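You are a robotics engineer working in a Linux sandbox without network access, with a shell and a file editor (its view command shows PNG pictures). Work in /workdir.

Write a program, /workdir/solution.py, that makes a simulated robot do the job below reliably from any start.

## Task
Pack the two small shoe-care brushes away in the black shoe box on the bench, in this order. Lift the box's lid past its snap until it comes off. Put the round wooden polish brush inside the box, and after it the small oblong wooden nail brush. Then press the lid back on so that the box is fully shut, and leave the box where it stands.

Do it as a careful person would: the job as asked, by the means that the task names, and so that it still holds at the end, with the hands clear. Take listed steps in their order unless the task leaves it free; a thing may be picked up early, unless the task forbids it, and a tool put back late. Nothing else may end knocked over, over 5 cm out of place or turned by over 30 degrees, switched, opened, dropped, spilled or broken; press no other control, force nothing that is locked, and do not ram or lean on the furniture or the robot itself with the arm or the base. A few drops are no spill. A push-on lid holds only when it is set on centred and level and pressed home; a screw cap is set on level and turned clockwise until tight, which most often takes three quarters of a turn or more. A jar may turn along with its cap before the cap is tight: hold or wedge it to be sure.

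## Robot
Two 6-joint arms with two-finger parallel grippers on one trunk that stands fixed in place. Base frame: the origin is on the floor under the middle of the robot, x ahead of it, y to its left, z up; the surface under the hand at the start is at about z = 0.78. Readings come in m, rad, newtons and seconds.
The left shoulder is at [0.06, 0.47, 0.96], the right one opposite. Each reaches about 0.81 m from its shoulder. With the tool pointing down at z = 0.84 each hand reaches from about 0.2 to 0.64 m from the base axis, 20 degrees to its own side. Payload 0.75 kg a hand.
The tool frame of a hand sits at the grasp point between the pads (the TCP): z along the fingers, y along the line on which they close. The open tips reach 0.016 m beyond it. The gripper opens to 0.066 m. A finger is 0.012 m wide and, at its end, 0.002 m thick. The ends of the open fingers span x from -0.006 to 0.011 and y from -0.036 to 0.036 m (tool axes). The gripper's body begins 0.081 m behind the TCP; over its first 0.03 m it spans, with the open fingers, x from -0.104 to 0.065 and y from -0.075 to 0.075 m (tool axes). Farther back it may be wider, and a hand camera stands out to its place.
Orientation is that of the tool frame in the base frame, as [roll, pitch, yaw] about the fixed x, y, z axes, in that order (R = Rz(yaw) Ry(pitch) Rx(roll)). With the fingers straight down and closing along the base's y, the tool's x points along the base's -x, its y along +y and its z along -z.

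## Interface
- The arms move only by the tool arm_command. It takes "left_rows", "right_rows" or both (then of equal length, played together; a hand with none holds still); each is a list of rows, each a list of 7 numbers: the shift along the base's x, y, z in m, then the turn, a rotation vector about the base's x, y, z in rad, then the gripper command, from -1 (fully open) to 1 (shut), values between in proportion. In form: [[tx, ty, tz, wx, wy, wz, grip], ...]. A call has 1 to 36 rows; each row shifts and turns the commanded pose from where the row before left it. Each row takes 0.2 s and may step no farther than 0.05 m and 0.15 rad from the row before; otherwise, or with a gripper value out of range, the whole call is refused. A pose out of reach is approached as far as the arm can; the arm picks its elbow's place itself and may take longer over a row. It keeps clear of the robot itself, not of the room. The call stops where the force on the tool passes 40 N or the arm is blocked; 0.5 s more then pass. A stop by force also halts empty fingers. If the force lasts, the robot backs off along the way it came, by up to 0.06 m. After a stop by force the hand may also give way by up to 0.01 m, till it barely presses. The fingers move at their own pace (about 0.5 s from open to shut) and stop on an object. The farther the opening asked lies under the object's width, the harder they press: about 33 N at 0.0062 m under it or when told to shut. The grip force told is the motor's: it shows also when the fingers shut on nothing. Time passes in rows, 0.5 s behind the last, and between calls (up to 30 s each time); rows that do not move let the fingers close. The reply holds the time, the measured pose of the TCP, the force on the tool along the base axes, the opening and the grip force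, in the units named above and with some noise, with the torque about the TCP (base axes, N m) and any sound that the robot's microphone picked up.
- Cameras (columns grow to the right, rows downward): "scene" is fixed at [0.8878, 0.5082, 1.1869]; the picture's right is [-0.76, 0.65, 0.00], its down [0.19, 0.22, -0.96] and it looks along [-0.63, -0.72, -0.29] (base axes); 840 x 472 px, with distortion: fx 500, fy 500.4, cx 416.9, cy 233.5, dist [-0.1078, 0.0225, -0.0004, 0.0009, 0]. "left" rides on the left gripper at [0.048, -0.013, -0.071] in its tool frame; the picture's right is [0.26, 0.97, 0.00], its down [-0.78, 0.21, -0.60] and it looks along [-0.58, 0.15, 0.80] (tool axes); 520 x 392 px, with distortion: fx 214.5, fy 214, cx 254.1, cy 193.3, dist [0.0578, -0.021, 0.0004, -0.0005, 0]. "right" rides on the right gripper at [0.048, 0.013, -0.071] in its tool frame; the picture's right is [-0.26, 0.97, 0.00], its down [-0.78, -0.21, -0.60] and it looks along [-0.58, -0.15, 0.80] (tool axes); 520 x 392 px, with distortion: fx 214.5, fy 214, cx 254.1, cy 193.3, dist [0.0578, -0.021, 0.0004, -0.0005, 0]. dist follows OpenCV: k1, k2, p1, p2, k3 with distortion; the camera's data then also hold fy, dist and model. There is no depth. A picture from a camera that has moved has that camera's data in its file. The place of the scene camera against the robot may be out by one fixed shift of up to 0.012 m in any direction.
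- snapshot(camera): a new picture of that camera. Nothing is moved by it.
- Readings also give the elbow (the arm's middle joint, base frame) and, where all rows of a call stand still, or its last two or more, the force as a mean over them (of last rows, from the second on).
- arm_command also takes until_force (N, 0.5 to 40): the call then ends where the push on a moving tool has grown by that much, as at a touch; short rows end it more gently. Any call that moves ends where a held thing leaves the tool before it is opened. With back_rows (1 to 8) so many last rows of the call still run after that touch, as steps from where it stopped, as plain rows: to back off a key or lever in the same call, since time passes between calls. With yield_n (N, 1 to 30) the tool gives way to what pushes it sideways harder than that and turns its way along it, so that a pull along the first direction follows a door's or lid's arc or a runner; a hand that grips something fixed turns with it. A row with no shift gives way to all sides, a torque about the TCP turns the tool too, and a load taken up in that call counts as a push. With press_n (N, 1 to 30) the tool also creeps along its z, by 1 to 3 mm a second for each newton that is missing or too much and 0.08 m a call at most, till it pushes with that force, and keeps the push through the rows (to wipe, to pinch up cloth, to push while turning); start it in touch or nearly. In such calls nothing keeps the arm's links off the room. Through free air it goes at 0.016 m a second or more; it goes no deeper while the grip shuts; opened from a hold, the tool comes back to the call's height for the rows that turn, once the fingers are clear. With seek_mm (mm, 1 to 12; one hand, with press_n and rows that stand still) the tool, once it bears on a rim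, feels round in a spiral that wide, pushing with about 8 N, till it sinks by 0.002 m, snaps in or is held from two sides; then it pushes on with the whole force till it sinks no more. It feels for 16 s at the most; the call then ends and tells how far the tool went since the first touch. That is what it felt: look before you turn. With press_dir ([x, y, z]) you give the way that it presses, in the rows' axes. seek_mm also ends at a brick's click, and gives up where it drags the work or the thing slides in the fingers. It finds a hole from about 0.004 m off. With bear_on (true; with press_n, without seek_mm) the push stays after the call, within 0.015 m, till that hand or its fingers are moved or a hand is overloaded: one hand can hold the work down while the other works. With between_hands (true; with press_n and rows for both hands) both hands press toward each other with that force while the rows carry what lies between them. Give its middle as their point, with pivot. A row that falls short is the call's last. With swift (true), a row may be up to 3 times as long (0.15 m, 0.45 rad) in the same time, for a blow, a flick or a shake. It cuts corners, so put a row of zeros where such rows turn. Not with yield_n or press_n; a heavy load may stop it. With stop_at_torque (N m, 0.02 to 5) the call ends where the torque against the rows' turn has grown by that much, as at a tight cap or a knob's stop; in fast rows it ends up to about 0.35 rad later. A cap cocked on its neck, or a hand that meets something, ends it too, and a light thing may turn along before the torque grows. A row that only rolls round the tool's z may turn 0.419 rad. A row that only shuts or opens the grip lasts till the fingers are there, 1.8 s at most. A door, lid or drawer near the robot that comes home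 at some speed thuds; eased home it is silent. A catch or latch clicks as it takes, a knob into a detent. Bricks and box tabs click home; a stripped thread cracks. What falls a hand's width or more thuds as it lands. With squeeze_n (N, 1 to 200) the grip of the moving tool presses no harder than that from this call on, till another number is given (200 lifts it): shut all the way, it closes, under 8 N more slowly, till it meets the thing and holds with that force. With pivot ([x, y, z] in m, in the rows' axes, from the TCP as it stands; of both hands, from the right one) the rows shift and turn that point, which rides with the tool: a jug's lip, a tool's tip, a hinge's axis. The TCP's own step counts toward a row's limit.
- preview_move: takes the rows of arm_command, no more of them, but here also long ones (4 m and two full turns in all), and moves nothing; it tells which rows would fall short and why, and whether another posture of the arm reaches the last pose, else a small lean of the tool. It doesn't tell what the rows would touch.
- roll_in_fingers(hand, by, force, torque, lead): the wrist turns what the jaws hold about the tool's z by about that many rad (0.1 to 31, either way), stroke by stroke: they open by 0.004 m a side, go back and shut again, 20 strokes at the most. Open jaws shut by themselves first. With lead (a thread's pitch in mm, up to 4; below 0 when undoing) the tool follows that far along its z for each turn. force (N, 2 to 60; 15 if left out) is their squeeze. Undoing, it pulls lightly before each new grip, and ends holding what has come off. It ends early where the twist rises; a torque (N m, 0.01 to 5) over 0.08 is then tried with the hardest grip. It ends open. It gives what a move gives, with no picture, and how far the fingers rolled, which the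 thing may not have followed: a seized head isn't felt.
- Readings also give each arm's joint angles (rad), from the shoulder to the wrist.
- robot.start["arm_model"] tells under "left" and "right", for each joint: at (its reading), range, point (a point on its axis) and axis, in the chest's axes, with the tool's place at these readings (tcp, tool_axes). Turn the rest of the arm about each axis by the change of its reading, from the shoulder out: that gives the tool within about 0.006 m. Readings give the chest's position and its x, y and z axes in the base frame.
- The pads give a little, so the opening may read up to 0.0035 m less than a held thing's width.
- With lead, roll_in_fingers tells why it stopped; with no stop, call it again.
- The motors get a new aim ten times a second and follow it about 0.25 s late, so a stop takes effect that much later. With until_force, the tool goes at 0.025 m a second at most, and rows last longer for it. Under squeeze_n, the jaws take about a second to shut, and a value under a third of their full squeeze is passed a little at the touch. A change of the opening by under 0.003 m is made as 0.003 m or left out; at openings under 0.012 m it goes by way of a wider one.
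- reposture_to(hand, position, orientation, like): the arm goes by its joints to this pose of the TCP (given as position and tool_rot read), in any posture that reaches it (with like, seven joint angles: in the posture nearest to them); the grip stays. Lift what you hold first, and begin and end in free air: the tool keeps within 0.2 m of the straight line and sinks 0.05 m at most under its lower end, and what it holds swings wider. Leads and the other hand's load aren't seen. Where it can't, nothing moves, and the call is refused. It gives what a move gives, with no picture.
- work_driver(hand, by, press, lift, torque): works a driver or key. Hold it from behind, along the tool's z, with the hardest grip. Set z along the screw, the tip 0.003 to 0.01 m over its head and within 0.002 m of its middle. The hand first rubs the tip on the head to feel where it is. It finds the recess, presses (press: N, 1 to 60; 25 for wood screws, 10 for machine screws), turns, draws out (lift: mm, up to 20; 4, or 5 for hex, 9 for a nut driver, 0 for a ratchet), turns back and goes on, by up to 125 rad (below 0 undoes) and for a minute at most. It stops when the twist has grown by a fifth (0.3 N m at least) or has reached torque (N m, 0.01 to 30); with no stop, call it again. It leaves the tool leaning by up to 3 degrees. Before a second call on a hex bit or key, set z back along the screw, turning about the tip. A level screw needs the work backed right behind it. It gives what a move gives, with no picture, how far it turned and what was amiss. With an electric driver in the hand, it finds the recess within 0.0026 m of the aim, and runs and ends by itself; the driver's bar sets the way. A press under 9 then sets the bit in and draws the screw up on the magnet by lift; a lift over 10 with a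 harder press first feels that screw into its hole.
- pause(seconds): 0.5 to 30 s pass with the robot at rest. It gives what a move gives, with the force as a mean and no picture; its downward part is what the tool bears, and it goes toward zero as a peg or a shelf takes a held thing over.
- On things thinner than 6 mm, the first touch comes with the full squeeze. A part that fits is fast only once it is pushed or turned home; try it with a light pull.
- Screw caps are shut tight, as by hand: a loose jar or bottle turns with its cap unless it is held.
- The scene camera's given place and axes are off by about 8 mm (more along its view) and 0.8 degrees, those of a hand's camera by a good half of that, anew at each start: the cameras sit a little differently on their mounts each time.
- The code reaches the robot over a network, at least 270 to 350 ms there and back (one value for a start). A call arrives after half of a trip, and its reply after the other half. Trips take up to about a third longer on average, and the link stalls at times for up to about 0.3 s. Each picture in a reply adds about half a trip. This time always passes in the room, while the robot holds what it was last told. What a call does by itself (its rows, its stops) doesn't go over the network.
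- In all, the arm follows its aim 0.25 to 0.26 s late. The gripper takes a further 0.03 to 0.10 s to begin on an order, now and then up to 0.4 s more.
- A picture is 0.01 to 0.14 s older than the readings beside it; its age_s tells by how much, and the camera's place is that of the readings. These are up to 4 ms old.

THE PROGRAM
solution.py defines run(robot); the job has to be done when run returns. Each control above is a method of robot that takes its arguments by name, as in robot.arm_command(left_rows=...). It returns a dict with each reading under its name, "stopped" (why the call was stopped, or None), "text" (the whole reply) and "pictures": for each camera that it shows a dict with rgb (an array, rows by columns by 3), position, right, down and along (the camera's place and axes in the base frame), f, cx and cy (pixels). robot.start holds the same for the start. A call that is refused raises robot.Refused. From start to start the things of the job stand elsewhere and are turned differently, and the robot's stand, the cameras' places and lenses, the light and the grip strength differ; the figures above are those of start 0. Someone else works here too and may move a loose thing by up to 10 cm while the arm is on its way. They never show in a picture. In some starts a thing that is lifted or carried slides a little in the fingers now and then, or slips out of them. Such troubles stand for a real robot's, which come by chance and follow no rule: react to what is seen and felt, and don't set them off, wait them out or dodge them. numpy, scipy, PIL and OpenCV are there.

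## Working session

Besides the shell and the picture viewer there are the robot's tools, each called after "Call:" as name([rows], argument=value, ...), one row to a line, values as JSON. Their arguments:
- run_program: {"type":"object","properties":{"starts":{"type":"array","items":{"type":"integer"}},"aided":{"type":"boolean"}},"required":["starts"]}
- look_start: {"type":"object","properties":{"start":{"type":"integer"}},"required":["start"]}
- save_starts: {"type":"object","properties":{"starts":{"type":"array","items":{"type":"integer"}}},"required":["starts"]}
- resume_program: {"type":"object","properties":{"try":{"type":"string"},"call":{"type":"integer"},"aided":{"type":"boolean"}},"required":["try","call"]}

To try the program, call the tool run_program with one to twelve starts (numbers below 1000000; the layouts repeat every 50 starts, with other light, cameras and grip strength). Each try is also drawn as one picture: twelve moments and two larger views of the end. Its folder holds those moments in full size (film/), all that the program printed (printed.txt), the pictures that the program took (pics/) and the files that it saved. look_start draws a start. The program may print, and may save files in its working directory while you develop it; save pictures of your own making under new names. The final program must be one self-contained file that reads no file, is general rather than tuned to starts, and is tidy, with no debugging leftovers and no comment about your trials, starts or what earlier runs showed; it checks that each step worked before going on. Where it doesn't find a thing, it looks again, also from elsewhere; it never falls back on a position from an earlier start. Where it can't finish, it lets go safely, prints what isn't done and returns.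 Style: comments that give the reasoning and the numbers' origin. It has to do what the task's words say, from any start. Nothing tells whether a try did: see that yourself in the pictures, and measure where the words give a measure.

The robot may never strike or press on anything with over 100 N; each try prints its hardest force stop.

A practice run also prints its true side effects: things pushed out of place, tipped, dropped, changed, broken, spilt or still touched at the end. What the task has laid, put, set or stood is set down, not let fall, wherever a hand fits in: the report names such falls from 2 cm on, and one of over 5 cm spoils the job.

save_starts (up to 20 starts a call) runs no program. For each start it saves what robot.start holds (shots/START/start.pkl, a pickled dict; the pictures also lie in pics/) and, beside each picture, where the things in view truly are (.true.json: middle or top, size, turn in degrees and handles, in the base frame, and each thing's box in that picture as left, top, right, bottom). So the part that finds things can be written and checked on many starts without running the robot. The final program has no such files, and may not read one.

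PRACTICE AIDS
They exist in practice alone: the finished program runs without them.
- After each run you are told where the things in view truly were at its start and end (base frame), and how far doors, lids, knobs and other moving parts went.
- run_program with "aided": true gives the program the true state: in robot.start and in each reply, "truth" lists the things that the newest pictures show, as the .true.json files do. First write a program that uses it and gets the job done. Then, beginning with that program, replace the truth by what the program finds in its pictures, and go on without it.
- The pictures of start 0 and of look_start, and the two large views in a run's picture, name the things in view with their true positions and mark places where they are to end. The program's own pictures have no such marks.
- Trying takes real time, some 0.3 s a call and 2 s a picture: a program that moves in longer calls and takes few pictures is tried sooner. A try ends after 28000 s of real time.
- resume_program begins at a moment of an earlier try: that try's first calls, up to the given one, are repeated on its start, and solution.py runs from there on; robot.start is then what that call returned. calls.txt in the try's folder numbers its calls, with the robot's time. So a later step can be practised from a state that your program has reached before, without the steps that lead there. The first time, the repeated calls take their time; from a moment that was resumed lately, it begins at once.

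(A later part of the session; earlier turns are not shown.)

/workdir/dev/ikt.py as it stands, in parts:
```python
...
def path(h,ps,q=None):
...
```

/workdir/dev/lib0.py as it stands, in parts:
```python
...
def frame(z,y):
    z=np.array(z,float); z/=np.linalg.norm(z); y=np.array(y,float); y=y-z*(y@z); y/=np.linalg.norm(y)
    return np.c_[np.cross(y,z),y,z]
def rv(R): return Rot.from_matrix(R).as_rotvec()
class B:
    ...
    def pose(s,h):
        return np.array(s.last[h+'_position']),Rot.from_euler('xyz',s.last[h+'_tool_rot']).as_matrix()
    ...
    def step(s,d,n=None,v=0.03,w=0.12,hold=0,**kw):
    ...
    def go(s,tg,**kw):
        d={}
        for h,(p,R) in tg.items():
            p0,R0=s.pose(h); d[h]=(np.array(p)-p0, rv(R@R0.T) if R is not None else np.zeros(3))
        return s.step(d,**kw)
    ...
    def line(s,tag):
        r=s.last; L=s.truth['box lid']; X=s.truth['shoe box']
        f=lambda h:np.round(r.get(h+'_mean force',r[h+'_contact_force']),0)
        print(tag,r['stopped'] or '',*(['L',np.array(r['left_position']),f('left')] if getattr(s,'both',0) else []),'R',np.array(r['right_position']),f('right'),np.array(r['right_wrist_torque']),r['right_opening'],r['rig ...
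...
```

Call:
resume_program(try="runs/008_start12", call=76, aided=true)

```text
start 12: the program ran to its end; ended at 194 s after 20 calls; force stops 0; side effects: shoe box was pushed out of place; shoe box is still touched; shoe box/cap is still touched; picture: runs/009_start12/film.png
truly, at the start (base frame, m): shoe box middle [0.46, -0.05, 0.838], turned -90.0 degrees; round polish brush middle [0.626, 0.158, 0.811], turned -107.0 degrees; nail brush middle [0.305, 0.202, 0.797], turned -180.0 degrees; box lid middle [0.46, -0.05, 0.882], turned -90.0 degrees
truly, at the end (base frame, m): shoe box middle [0.475, -0.069, 0.898], turned -90.0 degrees; round polish brush middle [0.626, 0.158, 0.811], turned -107.0 degrees; nail brush middle [0.305, 0.202, 0.797], turned -180.0 degrees; box lid middle [0.475, -0.09, 0.955], turned -90.0 degrees; black school shoe middle [0.61, 0.438, 0.822], turned -89.0 degrees; black polish lid middle [0.805, 0.27, 0.799], turned -90.0 degrees; black polish tin middle [0.805, 0.27, 0.79], turned -90.0 degrees; black school shoe middle [0.622, 0.551, 0.823], turned -87.0 degrees; sponge middle [0.87, 0.01, 0.796]
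, 0.896]
down  R [ 0.4696 -0.2096  0.9736] [ 1. -1. -0.] [0.   0.08 0.37] 0.0346 28.7 lid [0.47, -0.037, 0.953] -89.0 4 [0.922, 0.983] box [0.467, -0.036, 0.838] -89.0 0 [0.78, 0.896]
down  R [ 0.4698 -0.2094  0.9727] [ 2. -1.  5.] [0.   0.08 0.36] 0.0346 29.8 lid [0.47, -0.037, 0.953] -89.0 4 [0.921, 0.985] box [0.467, -0.036, 0.838] -89.0 0 [0.78, 0.896]
down  R [ 0.4704 -0.2092  0.9649] [ 2. -1.  5.] [0.02 0.05 0.34] 0.0346 28.9 lid [0.47, -0.037, 0.945] -89.0 4 [0.913, 0.977] box [0.467, -0.036, 0.838] -89.0 0 [0.78, 0.896]
down  R [ 0.4702 -0.209   0.9574] [ 2. -0.  5.] [-0.14  0.02  0.2 ] 0.0346 29.8 lid [0.47, -0.037, 0.937] -89.0 5 [0.905, 0.97] box [0.467, -0.036, 0.838] -89.0 0 [0.78, 0.896]
down  R [ 0.4693 -0.2091  0.9502] [ 2. -0.  4.] [-0.17  0.03  0.17] 0.0346 29.1 lid [0.469, -0.037, 0.93] -89.0 5 [0.898, 0.963] box [0.467, -0.036, 0.838] -89.0 0 [0.78, 0.896]
down  R [ 0.4706 -0.2091  0.9433] [1. 0. 6.] [ 0.06  0.14 -0.12] 0.0348 28.7 lid [0.469, -0.036, 0.925] -89.0 4 [0.896, 0.955] box [0.467, -0.036, 0.838] -89.0 0 [0.78, 0.896]
down  R [ 0.4713 -0.2091  0.9341] [-1. -1.  6.] [ 0.14  0.09 -0.02] 0.0348 29.1 lid [0.469, -0.036, 0.92] -89.0 2 [0.896, 0.945] box [0.467, -0.036, 0.838] -89.0 0 [0.78, 0.896]
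down  R [ 0.4702 -0.2084  0.9253] [ 3. -1.  5.] [0.21 0.06 0.09] 0.0348 28.9 lid [0.468, -0.035, 0.915] -89.0 1 [0.893, 0.937] box [0.467, -0.036, 0.838] -89.0 0 [0.78, 0.896]
down  R [ 0.4703 -0.2082  0.923 ] [-9. -3. 13.] [-0.34  0.11 -0.1 ] 0.0348 28.7 lid [0.468, -0.034, 0.914] -89.0 1 [0.894, 0.934] box [0.467, -0.036, 0.838] -89.0 0 [0.78, 0.896]
down  R [ 0.4713 -0.2079  0.9224] [-10.  -4.  17.] [-0.36  0.2  -0.07] 0.0346 29.2 lid [0.469, -0.034, 0.916] -89.0 1 [0.895, 0.936] box [0.468, -0.035, 0.837] -89.0 0 [0.779, 0.895]
down  R [ 0.4722 -0.2075  0.9218] [-15.  -5.  24.] [-0.33  0.31 -0.03] 0.0346 29.6 lid [0.47, -0.033, 0.917] -89.0 1 [0.895, 0.939] box [0.468, -0.035, 0.837] -89.0 0 [0.779, 0.895]
down  R [ 0.4725 -0.2073  0.9214] [-16.  -5.  29.] [-0.31  0.49 -0.02] 0.0346 28.8 lid [0.47, -0.033, 0.918] -89.0 2 [0.894, 0.942] box [0.468, -0.035, 0.837] -89.0 0 [0.779, 0.895]
open  R [ 0.4734 -0.2068  0.9308] [-4. -1.  8.] [-0.13  0.14 -0.05] 0.0533 0.1 lid [0.469, -0.03, 0.898] -89.0 6 [0.863, 0.933] box [0.469, -0.035, 0.838] -90.0 0 [0.78, 0.896]
off  R [ 0.4768 -0.2506  0.9188] [-2. -5. 25.] [-0.1   0.51 -0.04] 0.0515 0.1 lid [0.475, -0.09, 0.955] -90.0 19 [0.886, 1.023] box [0.475, -0.069, 0.898] -90.0 25 [0.78, 1.017]
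```

```bash
cd /workdir && head -6 runs/009_start12/printed.txt | cut -c1-230; cat runs/009_start12/calls.txt | tail -21 | tr '\n' ';'
```

```text
aside  R [ 0.4702 -0.5054  0.9888] [-13.   8.   2.] [-0.25 -0.1  -0.43] 0.0348 29.4 lid [0.476, -0.332, 0.975] -90.0 3 [0.948, 1.001] box [0.467, -0.036, 0.838] -89.0 0 [0.78, 0.896]
wait  R [ 0.4705 -0.5067  0.9881] [-6.  5.  2.] [-0.08 -0.05 -0.19] 0.0348 28.8 lid [0.476, -0.333, 0.973] -90.0 3 [0.947, 1.0] box [0.467, -0.036, 0.838] -89.0 0 [0.78, 0.896]
wait  R [ 0.4704 -0.5073  0.9868] [-2.  2.  1.] [-0.06  0.04 -0.05] 0.0348 28.9 lid [0.476, -0.334, 0.972] -90.0 3 [0.945, 0.999] box [0.467, -0.036, 0.838] -89.0 0 [0.78, 0.896]
wait  R [ 0.4702 -0.5072  0.986 ] [-1.  1.  1.] [-0.11 -0.03 -0.03] 0.0346 28.9 lid [0.475, -0.334, 0.971] -90.0 3 [0.944, 0.998] box [0.467, -0.036, 0.838] -89.0 0 [0.78, 0.896]
back  R [ 0.4689 -0.2098  0.9728] [-5. -2. -5.] [ 0.01 -0.01  0.4 ] 0.0346 28.5 lid [0.469, -0.037, 0.951] -89.0 5 [0.92, 0.983] box [0.467, -0.036, 0.838] -89.0 0 [0.78, 0.896]
down  R [ 0.4696 -0.2096  0.9736] [ 1. -1. -0.] [0.   0.08 0.37] 0.0346 28.7 lid [0.47, -0.037, 0.953] -89.0 4 [0.922, 0.983] box [0.467, -0.036, 0.838] -89.0 0 [0.78, 0.896]
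76 97.8 s snapshot;77 102.2 s arm_command;78 102.6 s snapshot;79 123.6 s pause;80 144.4 s pause;81 165.2 s pause;82 169.5 s arm_command;83 171.1 s arm_command;84 172.7 s arm_command;85 174.4 s arm_command;86 176.0 s arm_command;87 177.7 s arm_command;88 179.3 s arm_command;89 180.9 s arm_command;90 182.6 s arm_command;91 184.2 s arm_command;92 185.8 s arm_command;93 187.5 s arm_command;94 189.1 s arm_command;95 191.8 s arm_command;96 193.8 s arm_command;
```

View /workdir/runs/009_start12/film.png

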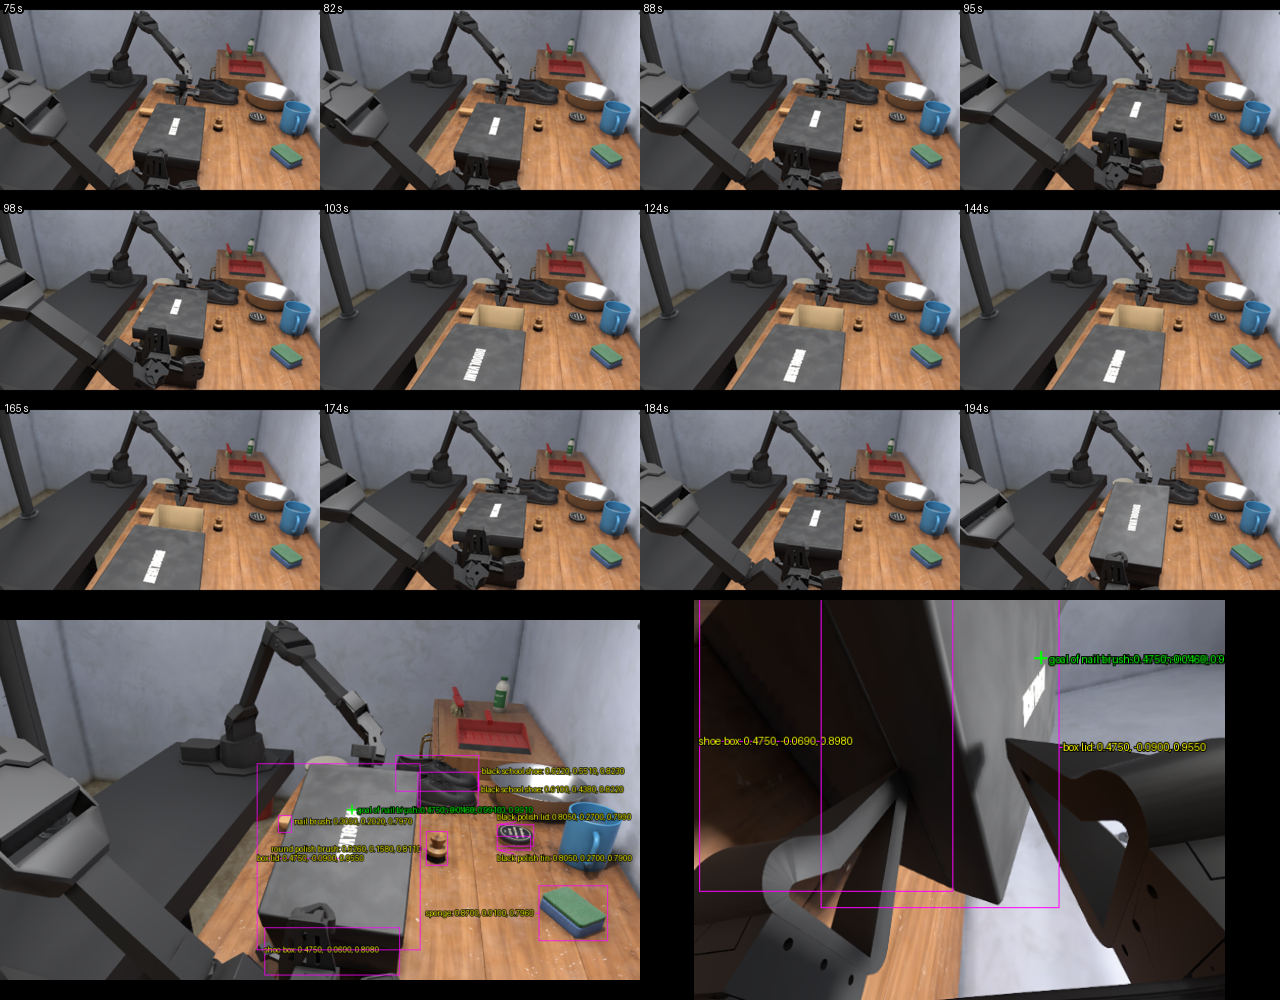

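```bash
cd /workdir && cat >> dev/lib0.py <<'EOF'
def ex(r):
    x=[l for l in r['text'].split('\n') if not l.startswith(('left','right','chest','time'))]
    if x: print('   >>',x,[k for k in r if not k.startswith(('left','right','chest'))])
EOF
cat > dev/e9.py <<'EOF'
def run(robot):
    b=B(robot); b.grip={'left':1.,'right':1.}
    c=np.array(b.truth['box lid']['centre'])
    b.step({'right':([0,-0.02,0.15],Z)}); 
    R=frame([0,0.3,-1],[0,1,0]); 
    p=np.array([c[0],c[1],0.901])-0.016*R[:,2]
    b.go({'right':(p+[0,0,0.08],R)}); b.line('over')
    for i in range(2): b.go({'right':(p+[0,0,0.008],R)}); b.line('near')
    for i in range(12):
        r=b.step({'right':([0,0,-0.005],Z)},n=1,hold=2); b.line('press'); ex(r)
        if r['stopped']: break
    r=b.step({'right':([0,0,0.1],Z)},n=6,hold=2); b.line('up'); ex(r)
EOF
cat dev/lib0.py dev/e9.py > solution.py
```

```text
(no output)
```

Call:
resume_program(try="runs/007_start12", call=48, aided=true)

```text
start 12: the program ran to its end; ended at 90 s after 17 calls; force stops 1, the hardest at 40 N; side effects: none; picture: runs/010_start12/film.png
truly, at the start (base frame, m): shoe box middle [0.46, -0.05, 0.838], turned -90.0 degrees; round polish brush middle [0.626, 0.158, 0.811], turned -107.0 degrees; nail brush middle [0.305, 0.202, 0.797], turned -180.0 degrees; box lid middle [0.46, -0.05, 0.882], turned -90.0 degrees
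truly, at the end (base frame, m): shoe box middle [0.472, -0.038, 0.838], turned -90.0 degrees; round polish brush middle [0.626, 0.158, 0.811], turned -107.0 degrees; nail brush middle [0.305, 0.202, 0.797], turned -180.0 degrees; box lid middle [0.472, -0.038, 0.882], turned -90.0 degrees; black school shoe middle [0.61, 0.438, 0.822], turned -89.0 degrees; black polish lid middle [0.805, 0.27, 0.799], turned -90.0 degrees; black polish tin middle [0.805, 0.27, 0.79], turned -90.0 degrees; black school shoe middle [0.622, 0.551, 0.823], turned -87.0 degrees; sponge middle [0.87, 0.01, 0.796]
]
press  R [ 0.4693 -0.0524  0.9188] [15.  9. 14.] [-0.44  0.3   0.16] 0.0 22.6 lid [0.468, -0.046, 0.882] -90.0 0 [0.864, 0.9] box [0.468, -0.046, 0.838] -90.0 0 [0.78, 0.896]
press  R [ 0.4695 -0.0514  0.919 ] [14.  8. 16.] [-0.48  0.36  0.17] 0.0 23.1 lid [0.468, -0.044, 0.882] -90.0 0 [0.864, 0.9] box [0.468, -0.044, 0.838] -90.0 0 [0.78, 0.896]
press  R [ 0.4696 -0.0511  0.919 ] [13.  7. 19.] [-0.42  0.38  0.14] 0.0 22.7 lid [0.468, -0.044, 0.882] -90.0 0 [0.864, 0.9] box [0.468, -0.044, 0.838] -90.0 0 [0.78, 0.896]
press  R [ 0.4698 -0.0505  0.9188] [11.  6. 21.] [-0.48  0.41  0.18] 0.0 22.6 lid [0.469, -0.044, 0.882] -90.0 0 [0.864, 0.9] box [0.469, -0.044, 0.838] -90.0 0 [0.78, 0.896]
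press  R [ 0.4704 -0.0496  0.9189] [10.  5. 23.] [-0.49  0.41  0.17] 0.0 22.9 lid [0.469, -0.043, 0.882] -90.0 0 [0.864, 0.9] box [0.469, -0.043, 0.838] -90.0 0 [0.78, 0.896]
press  R [ 0.4708 -0.0488  0.9189] [10.  4. 25.] [-0.41  0.43  0.16] 0.0 23.1 lid [0.469, -0.042, 0.882] -90.0 0 [0.864, 0.9] box [0.469, -0.042, 0.838] -90.0 0 [0.78, 0.896]
press  R [ 0.4717 -0.0476  0.9189] [ 8.  2. 27.] [-0.49  0.46  0.21] 0.0 23.3 lid [0.47, -0.04, 0.882] -90.0 0 [0.864, 0.9] box [0.47, -0.04, 0.838] -90.0 0 [0.78, 0.896]
press  R [ 0.4723 -0.0468  0.9188] [11.  4. 32.] [-0.46  0.51  0.24] 0.0 23.2 lid [0.471, -0.04, 0.882] -90.0 0 [0.864, 0.9] box [0.471, -0.04, 0.838] -90.0 0 [0.78, 0.896]
press  R [ 0.4725 -0.0459  0.9186] [ 8.  3. 34.] [-0.48  0.52  0.18] 0.0 22.8 lid [0.471, -0.039, 0.882] -90.0 0 [0.864, 0.9] box [0.471, -0.039, 0.838] -90.0 0 [0.78, 0.896]
press stopped in row 3 (right hand): the force on the tool passed its limit at 40 N (the readings are from after the stop); the commanded pose is now the measured one R [ 0.4731 -0.043   0.9209] [11.  5. 38.] [ 0.19  0.01 -0.06] 0.0 0.0 lid [0.472, -0.038, 0.882] -90.0 0 [0.864, 0.9] box [0.472, -0.038, 0.838] -90.0 0 [0.78, 0.896]
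   >> ['stops so far: 1, the hardest at 40 N', 'stopped in row 3 (right hand): the force on the tool passed its limit at 40 N (the readings are from after the stop); the commanded pose is now the measured one'] ['stopped', 'text', 'time', 'stops so far', 'stopped in row 3 (right hand)', 'truth', 'pictures']
up  R [ 0.4753 -0.0438  1.0251] [-16. -13.  -6.] [ 0.16 -0.03  0.02] 0.0 0.2 lid [0.472, -0.038, 0.882] -90.0 0 [0.864, 0.9] box [0.472, -0.038, 0.838] -90.0 0 [0.78, 0.896]
   >> ['stops so far: 1, the hardest at 40 N'] ['stopped', 'text', 'time', 'stops so far', 'truth', 'pictures']
```

```bash
cd /workdir && head -7 runs/010_start12/printed.txt | cut -c1-260; grep -i "sound\|click\|hear" runs/0*/printed.txt | head
```

```text
over  R [ 0.4681 -0.0572  1.0077] [-21. -18.  -8.] [ 0.21 -0.09  0.  ] 0.0 23.7 lid [0.467, -0.048, 0.883] -90.0 0 [0.865, 0.901] box [0.467, -0.048, 0.838] -90.0 0 [0.78, 0.896]
near  R [ 0.4689 -0.0549  0.9189] [18. 14.  9.] [-0.41  0.27  0.11] 0.0 22.8 lid [0.467, -0.048, 0.882] -90.0 0 [0.864, 0.9] box [0.467, -0.048, 0.838] -90.0 0 [0.78, 0.896]
near  R [ 0.469  -0.0538  0.9195] [21. 16.  6.] [-0.34  0.21  0.05] 0.0 23.4 lid [0.467, -0.047, 0.882] -90.0 0 [0.864, 0.9] box [0.467, -0.047, 0.838] -90.0 0 [0.78, 0.896]
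press  R [ 0.4689 -0.0537  0.9194] [20. 13.  8.] [-0.4   0.25  0.12] 0.0 23.4 lid [0.467, -0.047, 0.882] -90.0 0 [0.864, 0.9] box [0.467, -0.047, 0.838] -90.0 0 [0.78, 0.896]
press  R [ 0.4689 -0.0532  0.9191] [17. 10. 11.] [-0.45  0.3   0.12] 0.0 23.1 lid [0.467, -0.046, 0.882] -90.0 0 [0.864, 0.9] box [0.467, -0.046, 0.838] -90.0 0 [0.78, 0.896]
press  R [ 0.4693 -0.0524  0.9188] [15.  9. 14.] [-0.44  0.3   0.16] 0.0 22.6 lid [0.468, -0.046, 0.882] -90.0 0 [0.864, 0.9] box [0.468, -0.046, 0.838] -90.0 0 [0.78, 0.896]
press  R [ 0.4695 -0.0514  0.919 ] [14.  8. 16.] [-0.48  0.36  0.17] 0.0 23.1 lid [0.468, -0.044, 0.882] -90.0 0 [0.864, 0.9] box [0.468, -0.044, 0.838] -90.0 0 [0.78, 0.896]
```

```bash
cd /workdir
cat > dev/e10.py <<'EOF'
import sys; sys.path.insert(0,'/workdir/dev')
def run(robot):
    import kin
    M=robot.start['arm_model']
    b=B(robot); log=[]
    cmd={h:list(b.pose(h)) for h in ('left','right')}
    def to(tg,n=None,hold=0,tag=''):
        d={}
        for h,(p,R) in tg.items():
            d[h]=(p-cmd[h][0],rv(R@cmd[h][1].T)); cmd[h]=[p,R]
        r=b.step(d,n=n,hold=hold)
        log.append((tag,{h:(cmd[h][0],cmd[h][1]) for h in cmd},{k:v for k,v in r.items() if k!='pictures'}))
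    c=np.array(b.truth['box lid']['centre'])
    e=np.radians(8); Rp=frame([0,np.cos(e),-np.sin(e)],[0,0,1]); Rl=frame([0.1,0,-1],[0,1,0])
    to({'left':(np.array([0.42,0.2,1.05]),Rl),'right':(np.array([c[0],c[1]-0.25,1.05]),cmd['right'][1])})
    to({'left':(np.array([0.42,0.2,0.95]),Rl),'right':(np.array([c[0],c[1]-0.3,0.95]),Rp)})
    q0={h:kin.ik(h,*cmd[h],b.last[h+'_joint angles'])[0] for h in cmd}
    for j in kin.IDX:
        for d in [0.05,0.04,0.03,0.02,0.01,0,-0.01,-0.02,-0.03,-0.04,-0.05,-0.04,-0.03,-0.02,-0.01,0]:
            tg={}
            for h in cmd:
                q=q0[h].copy(); q[j]+=d; tg[h]=kin.fk(h,q)
            to(tg,tag=(j,d))
    pickle.dump((log,q0),open('log.pkl','wb'))
EOF
cat dev/lib0.py dev/e10.py > solution.py
```

```text
(no output)
```

Call:
run_program(starts=[3,5], aided=true)

```text
start 3: the program ran to its end; ended at 107 s after 98 calls; force stops 0; side effects: none; picture: runs/011_start3/film.png
truly, at the start (base frame, m): shoe box middle [0.46, -0.1, 0.838], turned -90.0 degrees; round polish brush middle [0.607, 0.101, 0.811], turned -43.0 degrees; nail brush middle [0.378, 0.241, 0.797], turned -130.0 degrees; box lid middle [0.46, -0.1, 0.882], turned -90.0 degrees
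truly, at the end (base frame, m): shoe box middle [0.46, -0.1, 0.838], turned -90.0 degrees; round polish brush middle [0.607, 0.101, 0.811], turned -43.0 degrees; nail brush middle [0.378, 0.241, 0.797], turned -130.0 degrees; black school shoe middle [0.611, 0.387, 0.822], turned -89.0 degrees; box lid middle [0.46, -0.1, 0.882], turned -90.0 degrees; black school shoe middle [0.622, 0.501, 0.823], turned -87.0 degrees; crumb of dried mud middle [0.515, -0.77, 0.786], turned -50.0 degrees; black polish lid middle [0.805, 0.22, 0.799], turned -90.0 degrees; black polish tin middle [0.805, 0.22, 0.79], turned -90.0 degrees

start 5: the program ran to its end; ended at 106 s after 98 calls; force stops 0; side effects: none; picture: runs/011_start5/film.png
truly, at the start (base frame, m): shoe box middle [0.51, -0.1, 0.838], turned -90.0 degrees; round polish brush middle [0.586, 0.233, 0.811], turned 57.0 degrees; nail brush middle [0.34, 0.21, 0.797], turned -31.0 degrees; box lid middle [0.51, -0.1, 0.882], turned -90.0 degrees
truly, at the end (base frame, m): shoe box middle [0.51, -0.1, 0.838], turned -90.0 degrees; round polish brush middle [0.586, 0.233, 0.811], turned 57.0 degrees; nail brush middle [0.34, 0.21, 0.797], turned -31.0 degrees; left bench drawer middle [0.498, 0.15, 0.672], slid to 0.0 (shut 0.0, open 0.32); box lid middle [0.51, -0.1, 0.882], turned -90.0 degrees; black school shoe middle [0.661, 0.387, 0.822], turned -89.0 degrees; crumb of dried mud middle [0.565, -0.77, 0.786], turned -50.0 degrees; black school shoe middle [0.672, 0.501, 0.823], turned -87.0 degrees; crumb of dried mud middle [0.577, -0.819, 0.785], turned -10.0 degrees
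truly, parts that move: left bench drawer slides from 0 (shut) to 320 (open) mm: 0 at the start, 0 to 0 on the way, 0 at the end; right bench drawer slides from 0 (shut) to 320 (open) mm: 0 at the start, 0 to 0 on the way, 0 at the end
```

```bash
cd /workdir && ls runs/011_start3; python3 -c "import matplotlib; print(matplotlib.__version__)"; cat > dev/an.py <<'EOF'
import sys; sys.path.insert(0,'dev')
import kin,pickle,numpy as np
np.set_printoptions(precision=0,suppress=True,linewidth=200)
for st in (3,5):
    log,q0=pickle.load(open(f'runs/011_start{st}/log.pkl','rb'))
    for h in ('left','right'):
        print(st,h,np.round(q0[h],2).tolist())
        for j in kin.IDX:
            e=[(np.array(r[h+'_joint angles'])[j]-q0[h][j]-t[1])*1000 for t,c,r in log if t and t[0]==j]
            print('  j',j,np.array(e))
EOF
python3 dev/an.py
```

```text
calls.txt
film
film.png
log.pkl
pics
printed.txt
solution.py
3 left [0.67, 0.3, 0.0, 1.54, -0.07, 1.22, 0.69]
  j 0 [-11.  -2.  -3.  -2.  -2.  -4.  -3.   0.  -2.  -1.  -1.  -6.  -7.  -5.  -7.  -8.]
  j 1 [-24. -13.  -3.   6.  16.  19.  20.  16.  21.  19.  16.   5.  -5. -15. -20. -23.]
  j 3 [ 6. 19. 24. 27. 27. 21. 24. 23. 25. 19. 25. 14.  7. 11.  8.  9.]
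  j 4 [ 5. 16. 16. 14. 17. 16. 14. 13. 15. 16. 17.  7.  8.  3.  9.  2.]
  j 5 [-16.  -5.   4.   0.  -6.  -1.  -5.  -2.  -6.  -1.  -4.  -8. -15.  -9. -12. -15.]
  j 6 [-19.  -9.  -3.  -1.  -7.  -2.  -6.  -2.  -4.   1.  -1. -11. -18. -12. -13. -15.]
3 right [-0.31, 0.54, 0.0, 1.8, 1.25, 1.69, -0.81]
  j 0 [-6.  0.  0.  1.  1.  0.  0.  1.  2.  2.  1. -5. -7. -6. -6. -5.]
  j 1 [-17.  -7.   3.  13.  23.  26.  24.  24.  29.  30.  26.  16.   6.  -4. -11. -10.]
  j 3 [ 1. 13. 23. 21. 20. 18. 19. 24. 20. 21. 19.  6.  1.  3.  9.  4.]
  j 4 [ 6. 14. 16. 15. 16. 16. 14. 15. 14. 21. 15.  9.  9.  8.  8.  9.]
  j 5 [-2.  8. 11. 16. 12. 12. 18. 11. 14. 13. 11.  1.  3.  4.  4. -1.]
  j 6 [ 0. 12. 13. 15. 16. 14. 13. 13. 14. 12. 10.  3.  0.  9.  1.  3.]
5 left [0.67, 0.3, 0.0, 1.54, -0.07, 1.22, 0.69]
  j 0 [-11.  -4.  -3.  -2.  -4.  -3.  -3.  -3.  -2.  -1.  -3.  -8.  -6.  -7.  -8.  -8.]
  j 1 [-19.  -7.   3.  13.  14.  13.  16.  16.  17.  19.  16.   1.  -9. -19. -20. -21.]
  j 3 [ 7. 19. 24. 24. 25. 23. 20. 22. 19. 22. 22. 12.  9.  9. 12. 12.]
  j 4 [-1. 11. 14. 12. 13. 11. 12. 13. 11. 12. 14.  9.  4.  3.  7.  4.]
  j 5 [ -8.  -1.  -5.  -2.   4.  -1.   3.   1.   1.   6.   3.  -8. -13.  -9. -12. -13.]
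  j 6 [ -9.  -4.   1.  -1.   2.  -1.   1.  -5.  -2.  -2.   1.  -9.  -9. -12.  -5.  -9.]
5 right [-0.28, 0.66, 0.0, 1.57, 1.29, 1.7, -0.7]
  j 0 [-10.  -4.  -3.  -1.  -2.  -2.  -1.  -3.  -2.  -1.   1.  -8.  -7.  -8.  -8.  -9.]
  j 1 [-11.   3.  13.  23.  29.  31.  35.  33.  33.  36.  32.  20.  10.  -0.  -5.  -6.]
  j 3 [ 0. 12. 17. 15. 12. 16. 13. 16. 18. 17. 15.  3.  0. -3.  1. -4.]
  j 4 [ 3. 15. 13.  9. 15. 13. 11.  7. 17. 13. 11.  6.  5.  3.  4.  3.]
  j 5 [ 1. 10.  9. 10. 12. 13. 11. 12. 10. 16. 12.  1.  1.  1.  2.  2.]
  j 6 [-0. 12. 15. 16. 11. 12. 15. 16. 16. 13. 11.  5. -0.  2. -1.  3.]Traceback (most recent call last):
  File "<string>", line 1, in <module>
    import matplotlib; print(matplotlib.__version__)
    ^^^^^^^^^^^^^^^^^
ModuleNotFoundError: No module named 'matplotlib'
```

```bash
cd /workdir
python3 -c "
import cv2, numpy as np
rows=[]
for c in ('left','right'):
    row=[]
    for i in (2,8):
        im=cv2.imread(f'shots/{i}/pics/000_{c}.png'); im=(255*(im/255.)**0.5).astype(np.uint8)
        x0=130
        z=cv2.resize(im[100:240,x0:x0+260],None,fx=3.4,fy=3.4,interpolation=cv2.INTER_CUBIC)
        row.append(z)
    rows.append(np.hstack(row))
cv2.imwrite('dev/o.png',np.vstack(rows))
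"
```

```text
(no output)
```

View /workdir/dev/o.png

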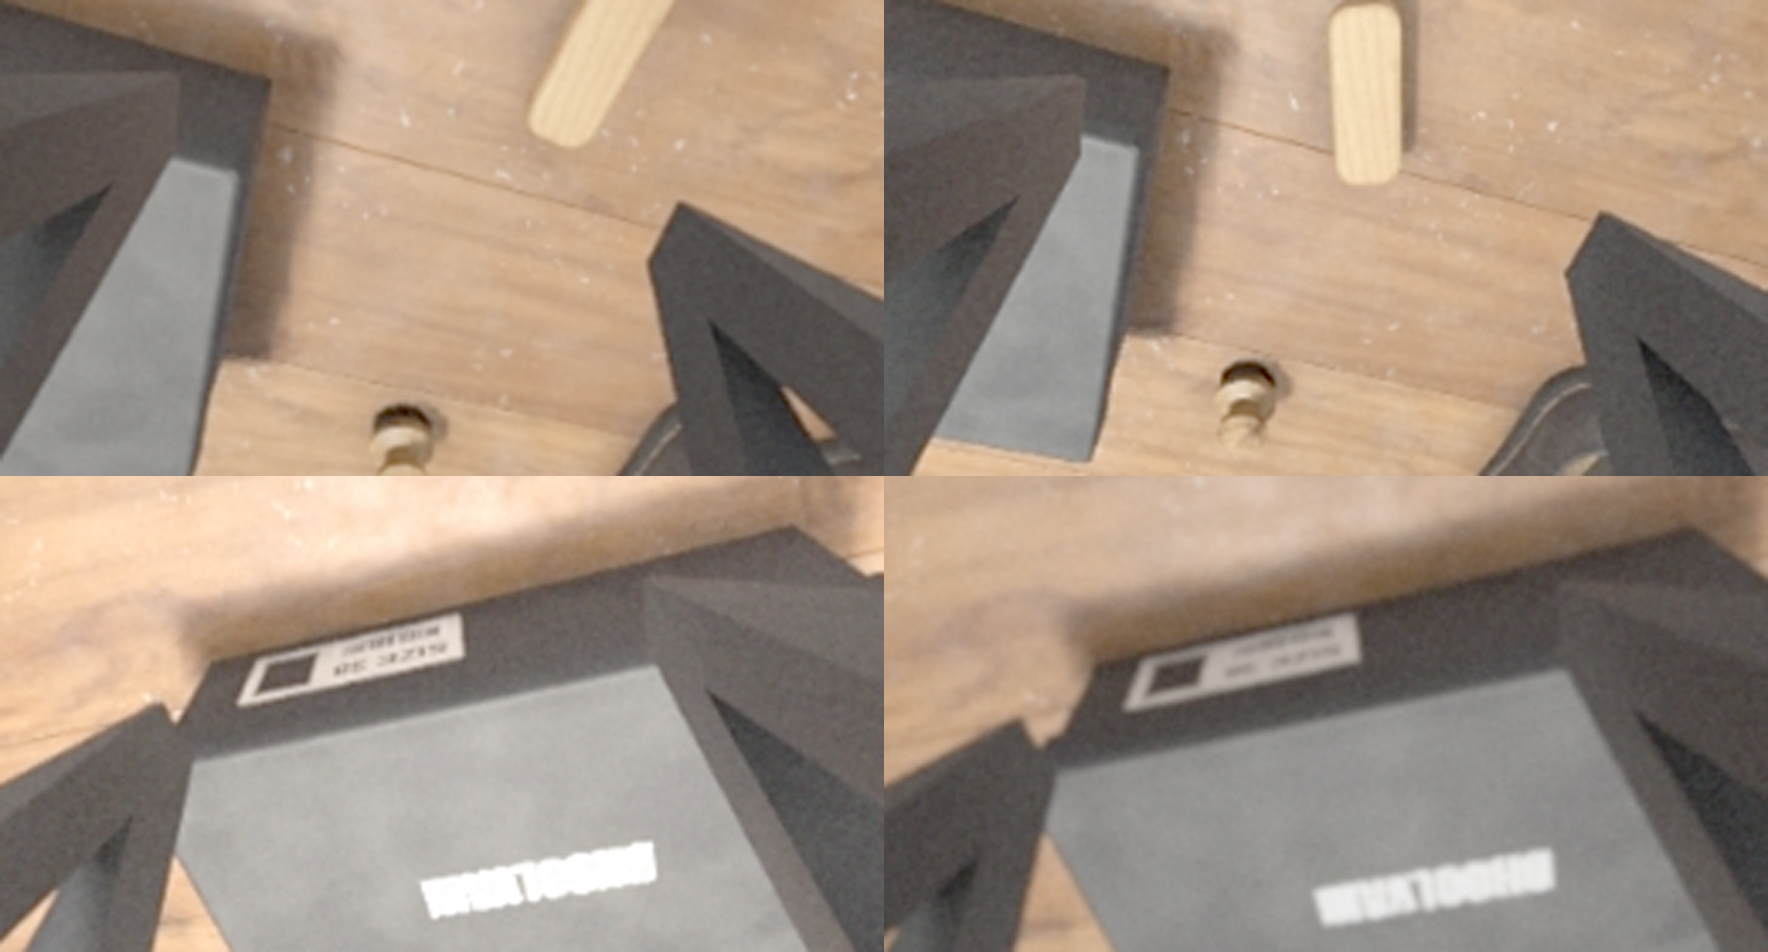

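```bash
cd /workdir && mkdir -p src && cat > src/a_geom.py <<'EOF'
import cv2
import numpy as np
from scipy.spatial.transform import Rotation

X, Y, Z = np.eye(3)


def unit(v):
    return np.asarray(v, float) / np.linalg.norm(v)


def turn(axis, degrees):
    return Rotation.from_rotvec(unit(axis) * np.radians(degrees)).as_matrix()


def exp(rotvec):
    return Rotation.from_rotvec(rotvec).as_matrix()


def log(matrix):
    return Rotation.from_matrix(matrix).as_rotvec()


class Pose:
    """A rigid frame: origin p, axes in the columns of R."""

    def __init__(self, p=(0, 0, 0), R=np.eye(3)):
        self.p, self.R = np.array(p, float), np.array(R, float)

    def __mul__(self, other):
        return Pose(self.at(other.p), self.R @ other.R)

    def at(self, points):
        return np.asarray(points, float) @ self.R.T + self.p

    def inverse(self):
        return Pose(-self.p @ self.R, self.R.T)

    def shifted(self, shift):
        return Pose(self.p + shift, self.R)

    def turned(self, R, about):
        return Pose(about + R @ (self.p - about), R @ self.R)

    def plus(self, step):
        """step: a shift and a rotation vector about the origin, both in the outer axes."""
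        return Pose(self.p + step[:3], exp(step[3:]) @ self.R)

    def minus(self, other):
        return np.r_[self.p - other.p, log(self.R @ other.R.T)]


def tool_axes(fingers, closing):
    """Tool orientation from the way the fingers point (z) and the line they close on (y)."""
    z = unit(fingers)
    y = unit(np.asarray(closing, float) - z * np.dot(closing, z))
    return np.c_[np.cross(y, z), y, z]
EOF
cat > src/b_arm.py <<'EOF'


# ---------------------------------------------------------------- arms

FULL_OPENING = 0.066
TIP = 0.016            # the finger tips lie this far beyond the TCP
# A joint stands still until its command leads it by this much (rad, shoulder to wrist);
# measured by turning each joint to and fro in small steps.
DEAD_BAND = np.array([0.003, 0.019, 0.008, 0.005, 0.006, 0.006])
STIR = 0.003           # a joint's turn (rad) over which the lead swings to its other side


class Arm:
    """One arm: kinematics, and commands that lead the wanted pose by the joints' friction."""

    def __init__(self, side, start):
        self.side = side
        model = start["arm_model"][side]
        chest = Pose(start["chest position"], np.array(start["chest axes"]).T)
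        self.joints = [j for j, axis in enumerate(model["axis"]) if any(axis)]
        self.axes = [unit(chest.R @ model["axis"][j]) for j in self.joints]
        self.points = [chest.at(model["point"][j]) for j in self.joints]
        self.q_model = np.array(model["at"])[self.joints]
        self.limits = np.array(model["range"])[self.joints].T
        self.tool_model = chest * Pose(model["tcp"], exp(log(np.array(model["tool_axes"]).T)))
        self.read(start)
        self.command = self.reading
        self.sag = np.zeros(6)       # what the command leads by beyond friction, learnt on the way
        self.error = np.zeros(6)     # true pose minus read pose, as the hand's camera last saw it
        self.gap = FULL_OPENING      # opening asked for

    def read(self, reply):
        value = lambda name: np.array(reply[f"{self.side}_{name}"], float)
        self.reading = Pose(value("position"), Rotation.from_euler("xyz", value("tool_rot")).as_matrix())
        self.q = value("joint angles")[self.joints]
        self.opening = float(value("opening"))
        self.grip_force = float(value("gripper_force"))
        self.force = value("contact_force")

    @property
    def pose(self):
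        return self.reading.plus(self.error)

    def forward(self, q):
        """Tool pose and Jacobian at joint angles q."""
        link, axes, points = Pose(), [], []
        for axis, point, angle in zip(self.axes, self.points, q - self.q_model):
            axes.append(link.R @ axis)
            points.append(link.at(point))
            link = link * Pose().turned(exp(axis * angle), point)
        tool = link * self.tool_model
        return tool, np.c_[np.cross(axes, tool.p - np.array(points)), axes].T

    def solve(self, pose, q):
        """Joint angles near q for a pose, their Jacobian, and whether they reach it."""
        for _ in range(30):
            tool, J = self.forward(q)
            miss = pose.minus(tool)
            if np.abs(miss).max() < 1e-4:
                return q, J, True
            step = np.linalg.solve(J.T @ J + 1e-4 * np.eye(6), J.T @ miss)
            q = np.clip(q + np.clip(step, -0.4, 0.4), *self.limits)
        return q, J, False

    def commands(self, path, push):
        """Commanded poses that make the hand follow the true poses of `path`.

        Each joint's command is put a dead band ahead of it on the side toward which it has to
        turn. `push` (m) is added on top: against a thing it becomes a force of about 0.7 N/mm.
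        """
        q, J, _ = self.solve(self.reading, self.q)
        lead = np.linalg.lstsq(J, self.command.minus(self.reading), rcond=1e-3)[0] - self.sag
        lead = np.clip(lead, -DEAD_BAND, DEAD_BAND)
        result = []
        for k, pose in enumerate(path):
            pose = pose.plus(-self.error)
            q_next, J, _ = self.solve(pose, q)
            lead = np.clip(lead + 2 * DEAD_BAND * (q_next - q) / STIR, -DEAD_BAND, DEAD_BAND)
            q = q_next
            result.append(pose.plus(J @ (lead + self.sag)).shifted(push))
        self.lead = lead
        return result

    def learn_sag(self):
        """After a move through free air, what the command leads by beyond friction is sag."""
        J = self.forward(self.q)[1]
        sag = np.linalg.lstsq(J, self.command.minus(self.reading), rcond=1e-3)[0] - self.lead
        self.sag += 0.7 * (np.clip(sag, -0.05, 0.05) - self.sag)


def between(start, goals, step, swing):
    """Poses from start through the goals, at most `step` m and `swing` rad apart."""
    path = []
    for goal in goals:
        way = goal.minus(start)
        n = int(max(np.linalg.norm(way[:3]) / step, np.linalg.norm(way[3:]) / swing)) + 1
        path += [start.plus(way * k / n) for k in range(1, n + 1)]
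        start = goal
    return path


class Stopped(Exception):
    """A move was stopped by force or by a blocked arm."""


class Body:
    """Both arms, moved along paths of true poses."""

    def __init__(self, robot):
        self.robot = robot
        self.left, self.right = Arm("left", robot.start), Arm("right", robot.start)
        self.arms = (self.left, self.right)
        self.reply = robot.start

    def take(self, reply):
        self.reply = reply
        for arm in self.arms:
            arm.read(reply)

    def play(self, commands, rest=0, **options):
        """Send commanded poses, one list for each arm that moves."""
        rows = {}
        for arm, poses in commands.items():
            # Rows are limited to 0.05 m and 0.15 rad.
            poses = between(arm.command, poses, 0.048, 0.145)
            grip = float(np.clip(1 - 2 * arm.gap / FULL_OPENING, -1, 1))
            rows[arm] = [[*map(float, b.minus(a)), grip] for a, b in zip([arm.command] + poses, poses)]
            arm.command = poses[-1]
        count = max(map(len, rows.values())) + rest
        for own in rows.values():
            own += [[0.0] * 6 + own[-1][6:]] * (count - len(own))
        for k in range(0, count, 36):
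            self.take(self.robot.arm_command(
                **{f"{arm.side}_rows": own[k:k + 36] for arm, own in rows.items()}, **options))
            if self.reply["stopped"]:
                for arm in rows:
                    arm.command = arm.reading
                raise Stopped(self.reply["stopped"])

    def move(self, goals, step=0.03, swing=0.11, push=None, touching=False, rest=0, **options):
        """Move arms through their goals ({arm: pose or poses}), `step` m and `swing` rad a row."""
        commands = {}
        for arm, poses in goals.items():
            poses = poses if isinstance(poses, list) else [poses]
            commands[arm] = arm.commands(between(arm.pose, poses, step, swing), (push or {}).get(arm, 0))
        self.play(commands, rest, **options)
        if not (touching or push):
            for arm in goals:
                arm.learn_sag()

    def settle(self, goals, within=0.0015, **options):
        """Move, then correct until the readings agree with the goals."""
        self.move(goals, **options)
        ends = {arm: poses[-1] if isinstance(poses, list) else poses for arm, poses in goals.items()}
        for _ in range(3):
            # A turn counts as the shift it gives 0.15 m away.
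            off = {arm: pose for arm, pose in ends.items()
                   if np.linalg.norm(pose.minus(arm.pose) * [1, 1, 1, .15, .15, .15]) > within}
            if not off:
                break
            self.move(off)

    def set_gap(self, arm, gap, **options):
        arm.gap = gap
        self.play({arm: [arm.command]}, rest=2, **options)
EOF
cat > dev/d1.py <<'EOF'

import pickle
np.set_printoptions(precision=1,suppress=True,linewidth=200)
def run(robot):
    b=Body(robot); L,R=b.arms
    T={t['name']:t for t in robot.start['truth']}
    shots=[]
    def snap(arm,tag):
        r=robot.snapshot(camera=arm.side)
        shots.append(dict(tag=tag,side=arm.side,pic=r['pictures'][arm.side],reply={k:v for k,v in r.items() if k not in('pictures',)},reading=(arm.reading.p,arm.reading.R),opening=arm.opening))
    def go(goals,tag):
        b.move(goals)
        print(tag,*[np.r_[a.pose.minus(p)[:3]*1000,np.degrees(a.pose.minus(p)[3:])] for a,p in goals.items()])
        for a in goals: snap(a,tag)
    c=np.array(T['box lid']['centre'])
    down=tool_axes(-Z,Y)
    go({L:Pose([0.34,0.22,1.02],down),R:Pose([0.38,c[1]-0.30,1.02],down)},'survey')
    print(list(shots[-1]['reply']))
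    go({L:Pose([0.46,0.22,1.0],down),R:Pose([0.42,c[1]-0.32,0.92],down)},'survey2')
    rb=np.array(T['round polish brush']['centre']); nb=np.array(T['nail brush']['centre'])
    e=np.radians(25); Rr=tool_axes([0,np.cos(e),-np.sin(e)],-X)
    e=np.radians(8); Rp=tool_axes([0,np.cos(e),-np.sin(e)],Z)
    go({L:Pose([rb[0],rb[1],0.95],tool_axes([0.2,-0.1,-1],Y)),R:Pose([c[0],c[1]-0.30,0.92],Rp)},'round')
    go({L:Pose([rb[0],rb[1],0.89],tool_axes([0.2,-0.1,-1],Y)),R:Pose([c[0],c[1]-0.25,0.88],Rr)},'round2')
    yaw=(T['nail brush']['yaw']+60)%180-60
    go({L:Pose([rb[0],rb[1],0.96],down),R:Pose([c[0],c[1]-0.20,0.86],Rr)},'x')
    go({L:Pose([nb[0],nb[1],0.93],turn(Z,yaw)@down),R:Pose([c[0],c[1]-0.25,0.885],Rp)},'nail')
    go({L:Pose([nb[0],nb[1],0.87],turn(Z,yaw)@down),R:Pose([c[0],c[1]-0.20,0.885],Rp)},'nail2')
    p0=R.pose
    for d in ([3,0,0],[-3,0,0],[0,0,3],[0,0,-3],[0,3,0],[0,-3,0],[2,0,0],[0,0,0]):
        p=p0.shifted(np.array(d)/1000); b.move({R:p}); print('   small',d,R.pose.minus(p)[:3]*1000,np.degrees(R.pose.minus(p)[3:]))
    print(L.sag*1000,R.sag*1000)
    pickle.dump((T,shots),open('shots.pkl','wb'))
EOF
cat src/a_geom.py src/b_arm.py dev/d1.py > solution.py
```

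```text
(no output)
```

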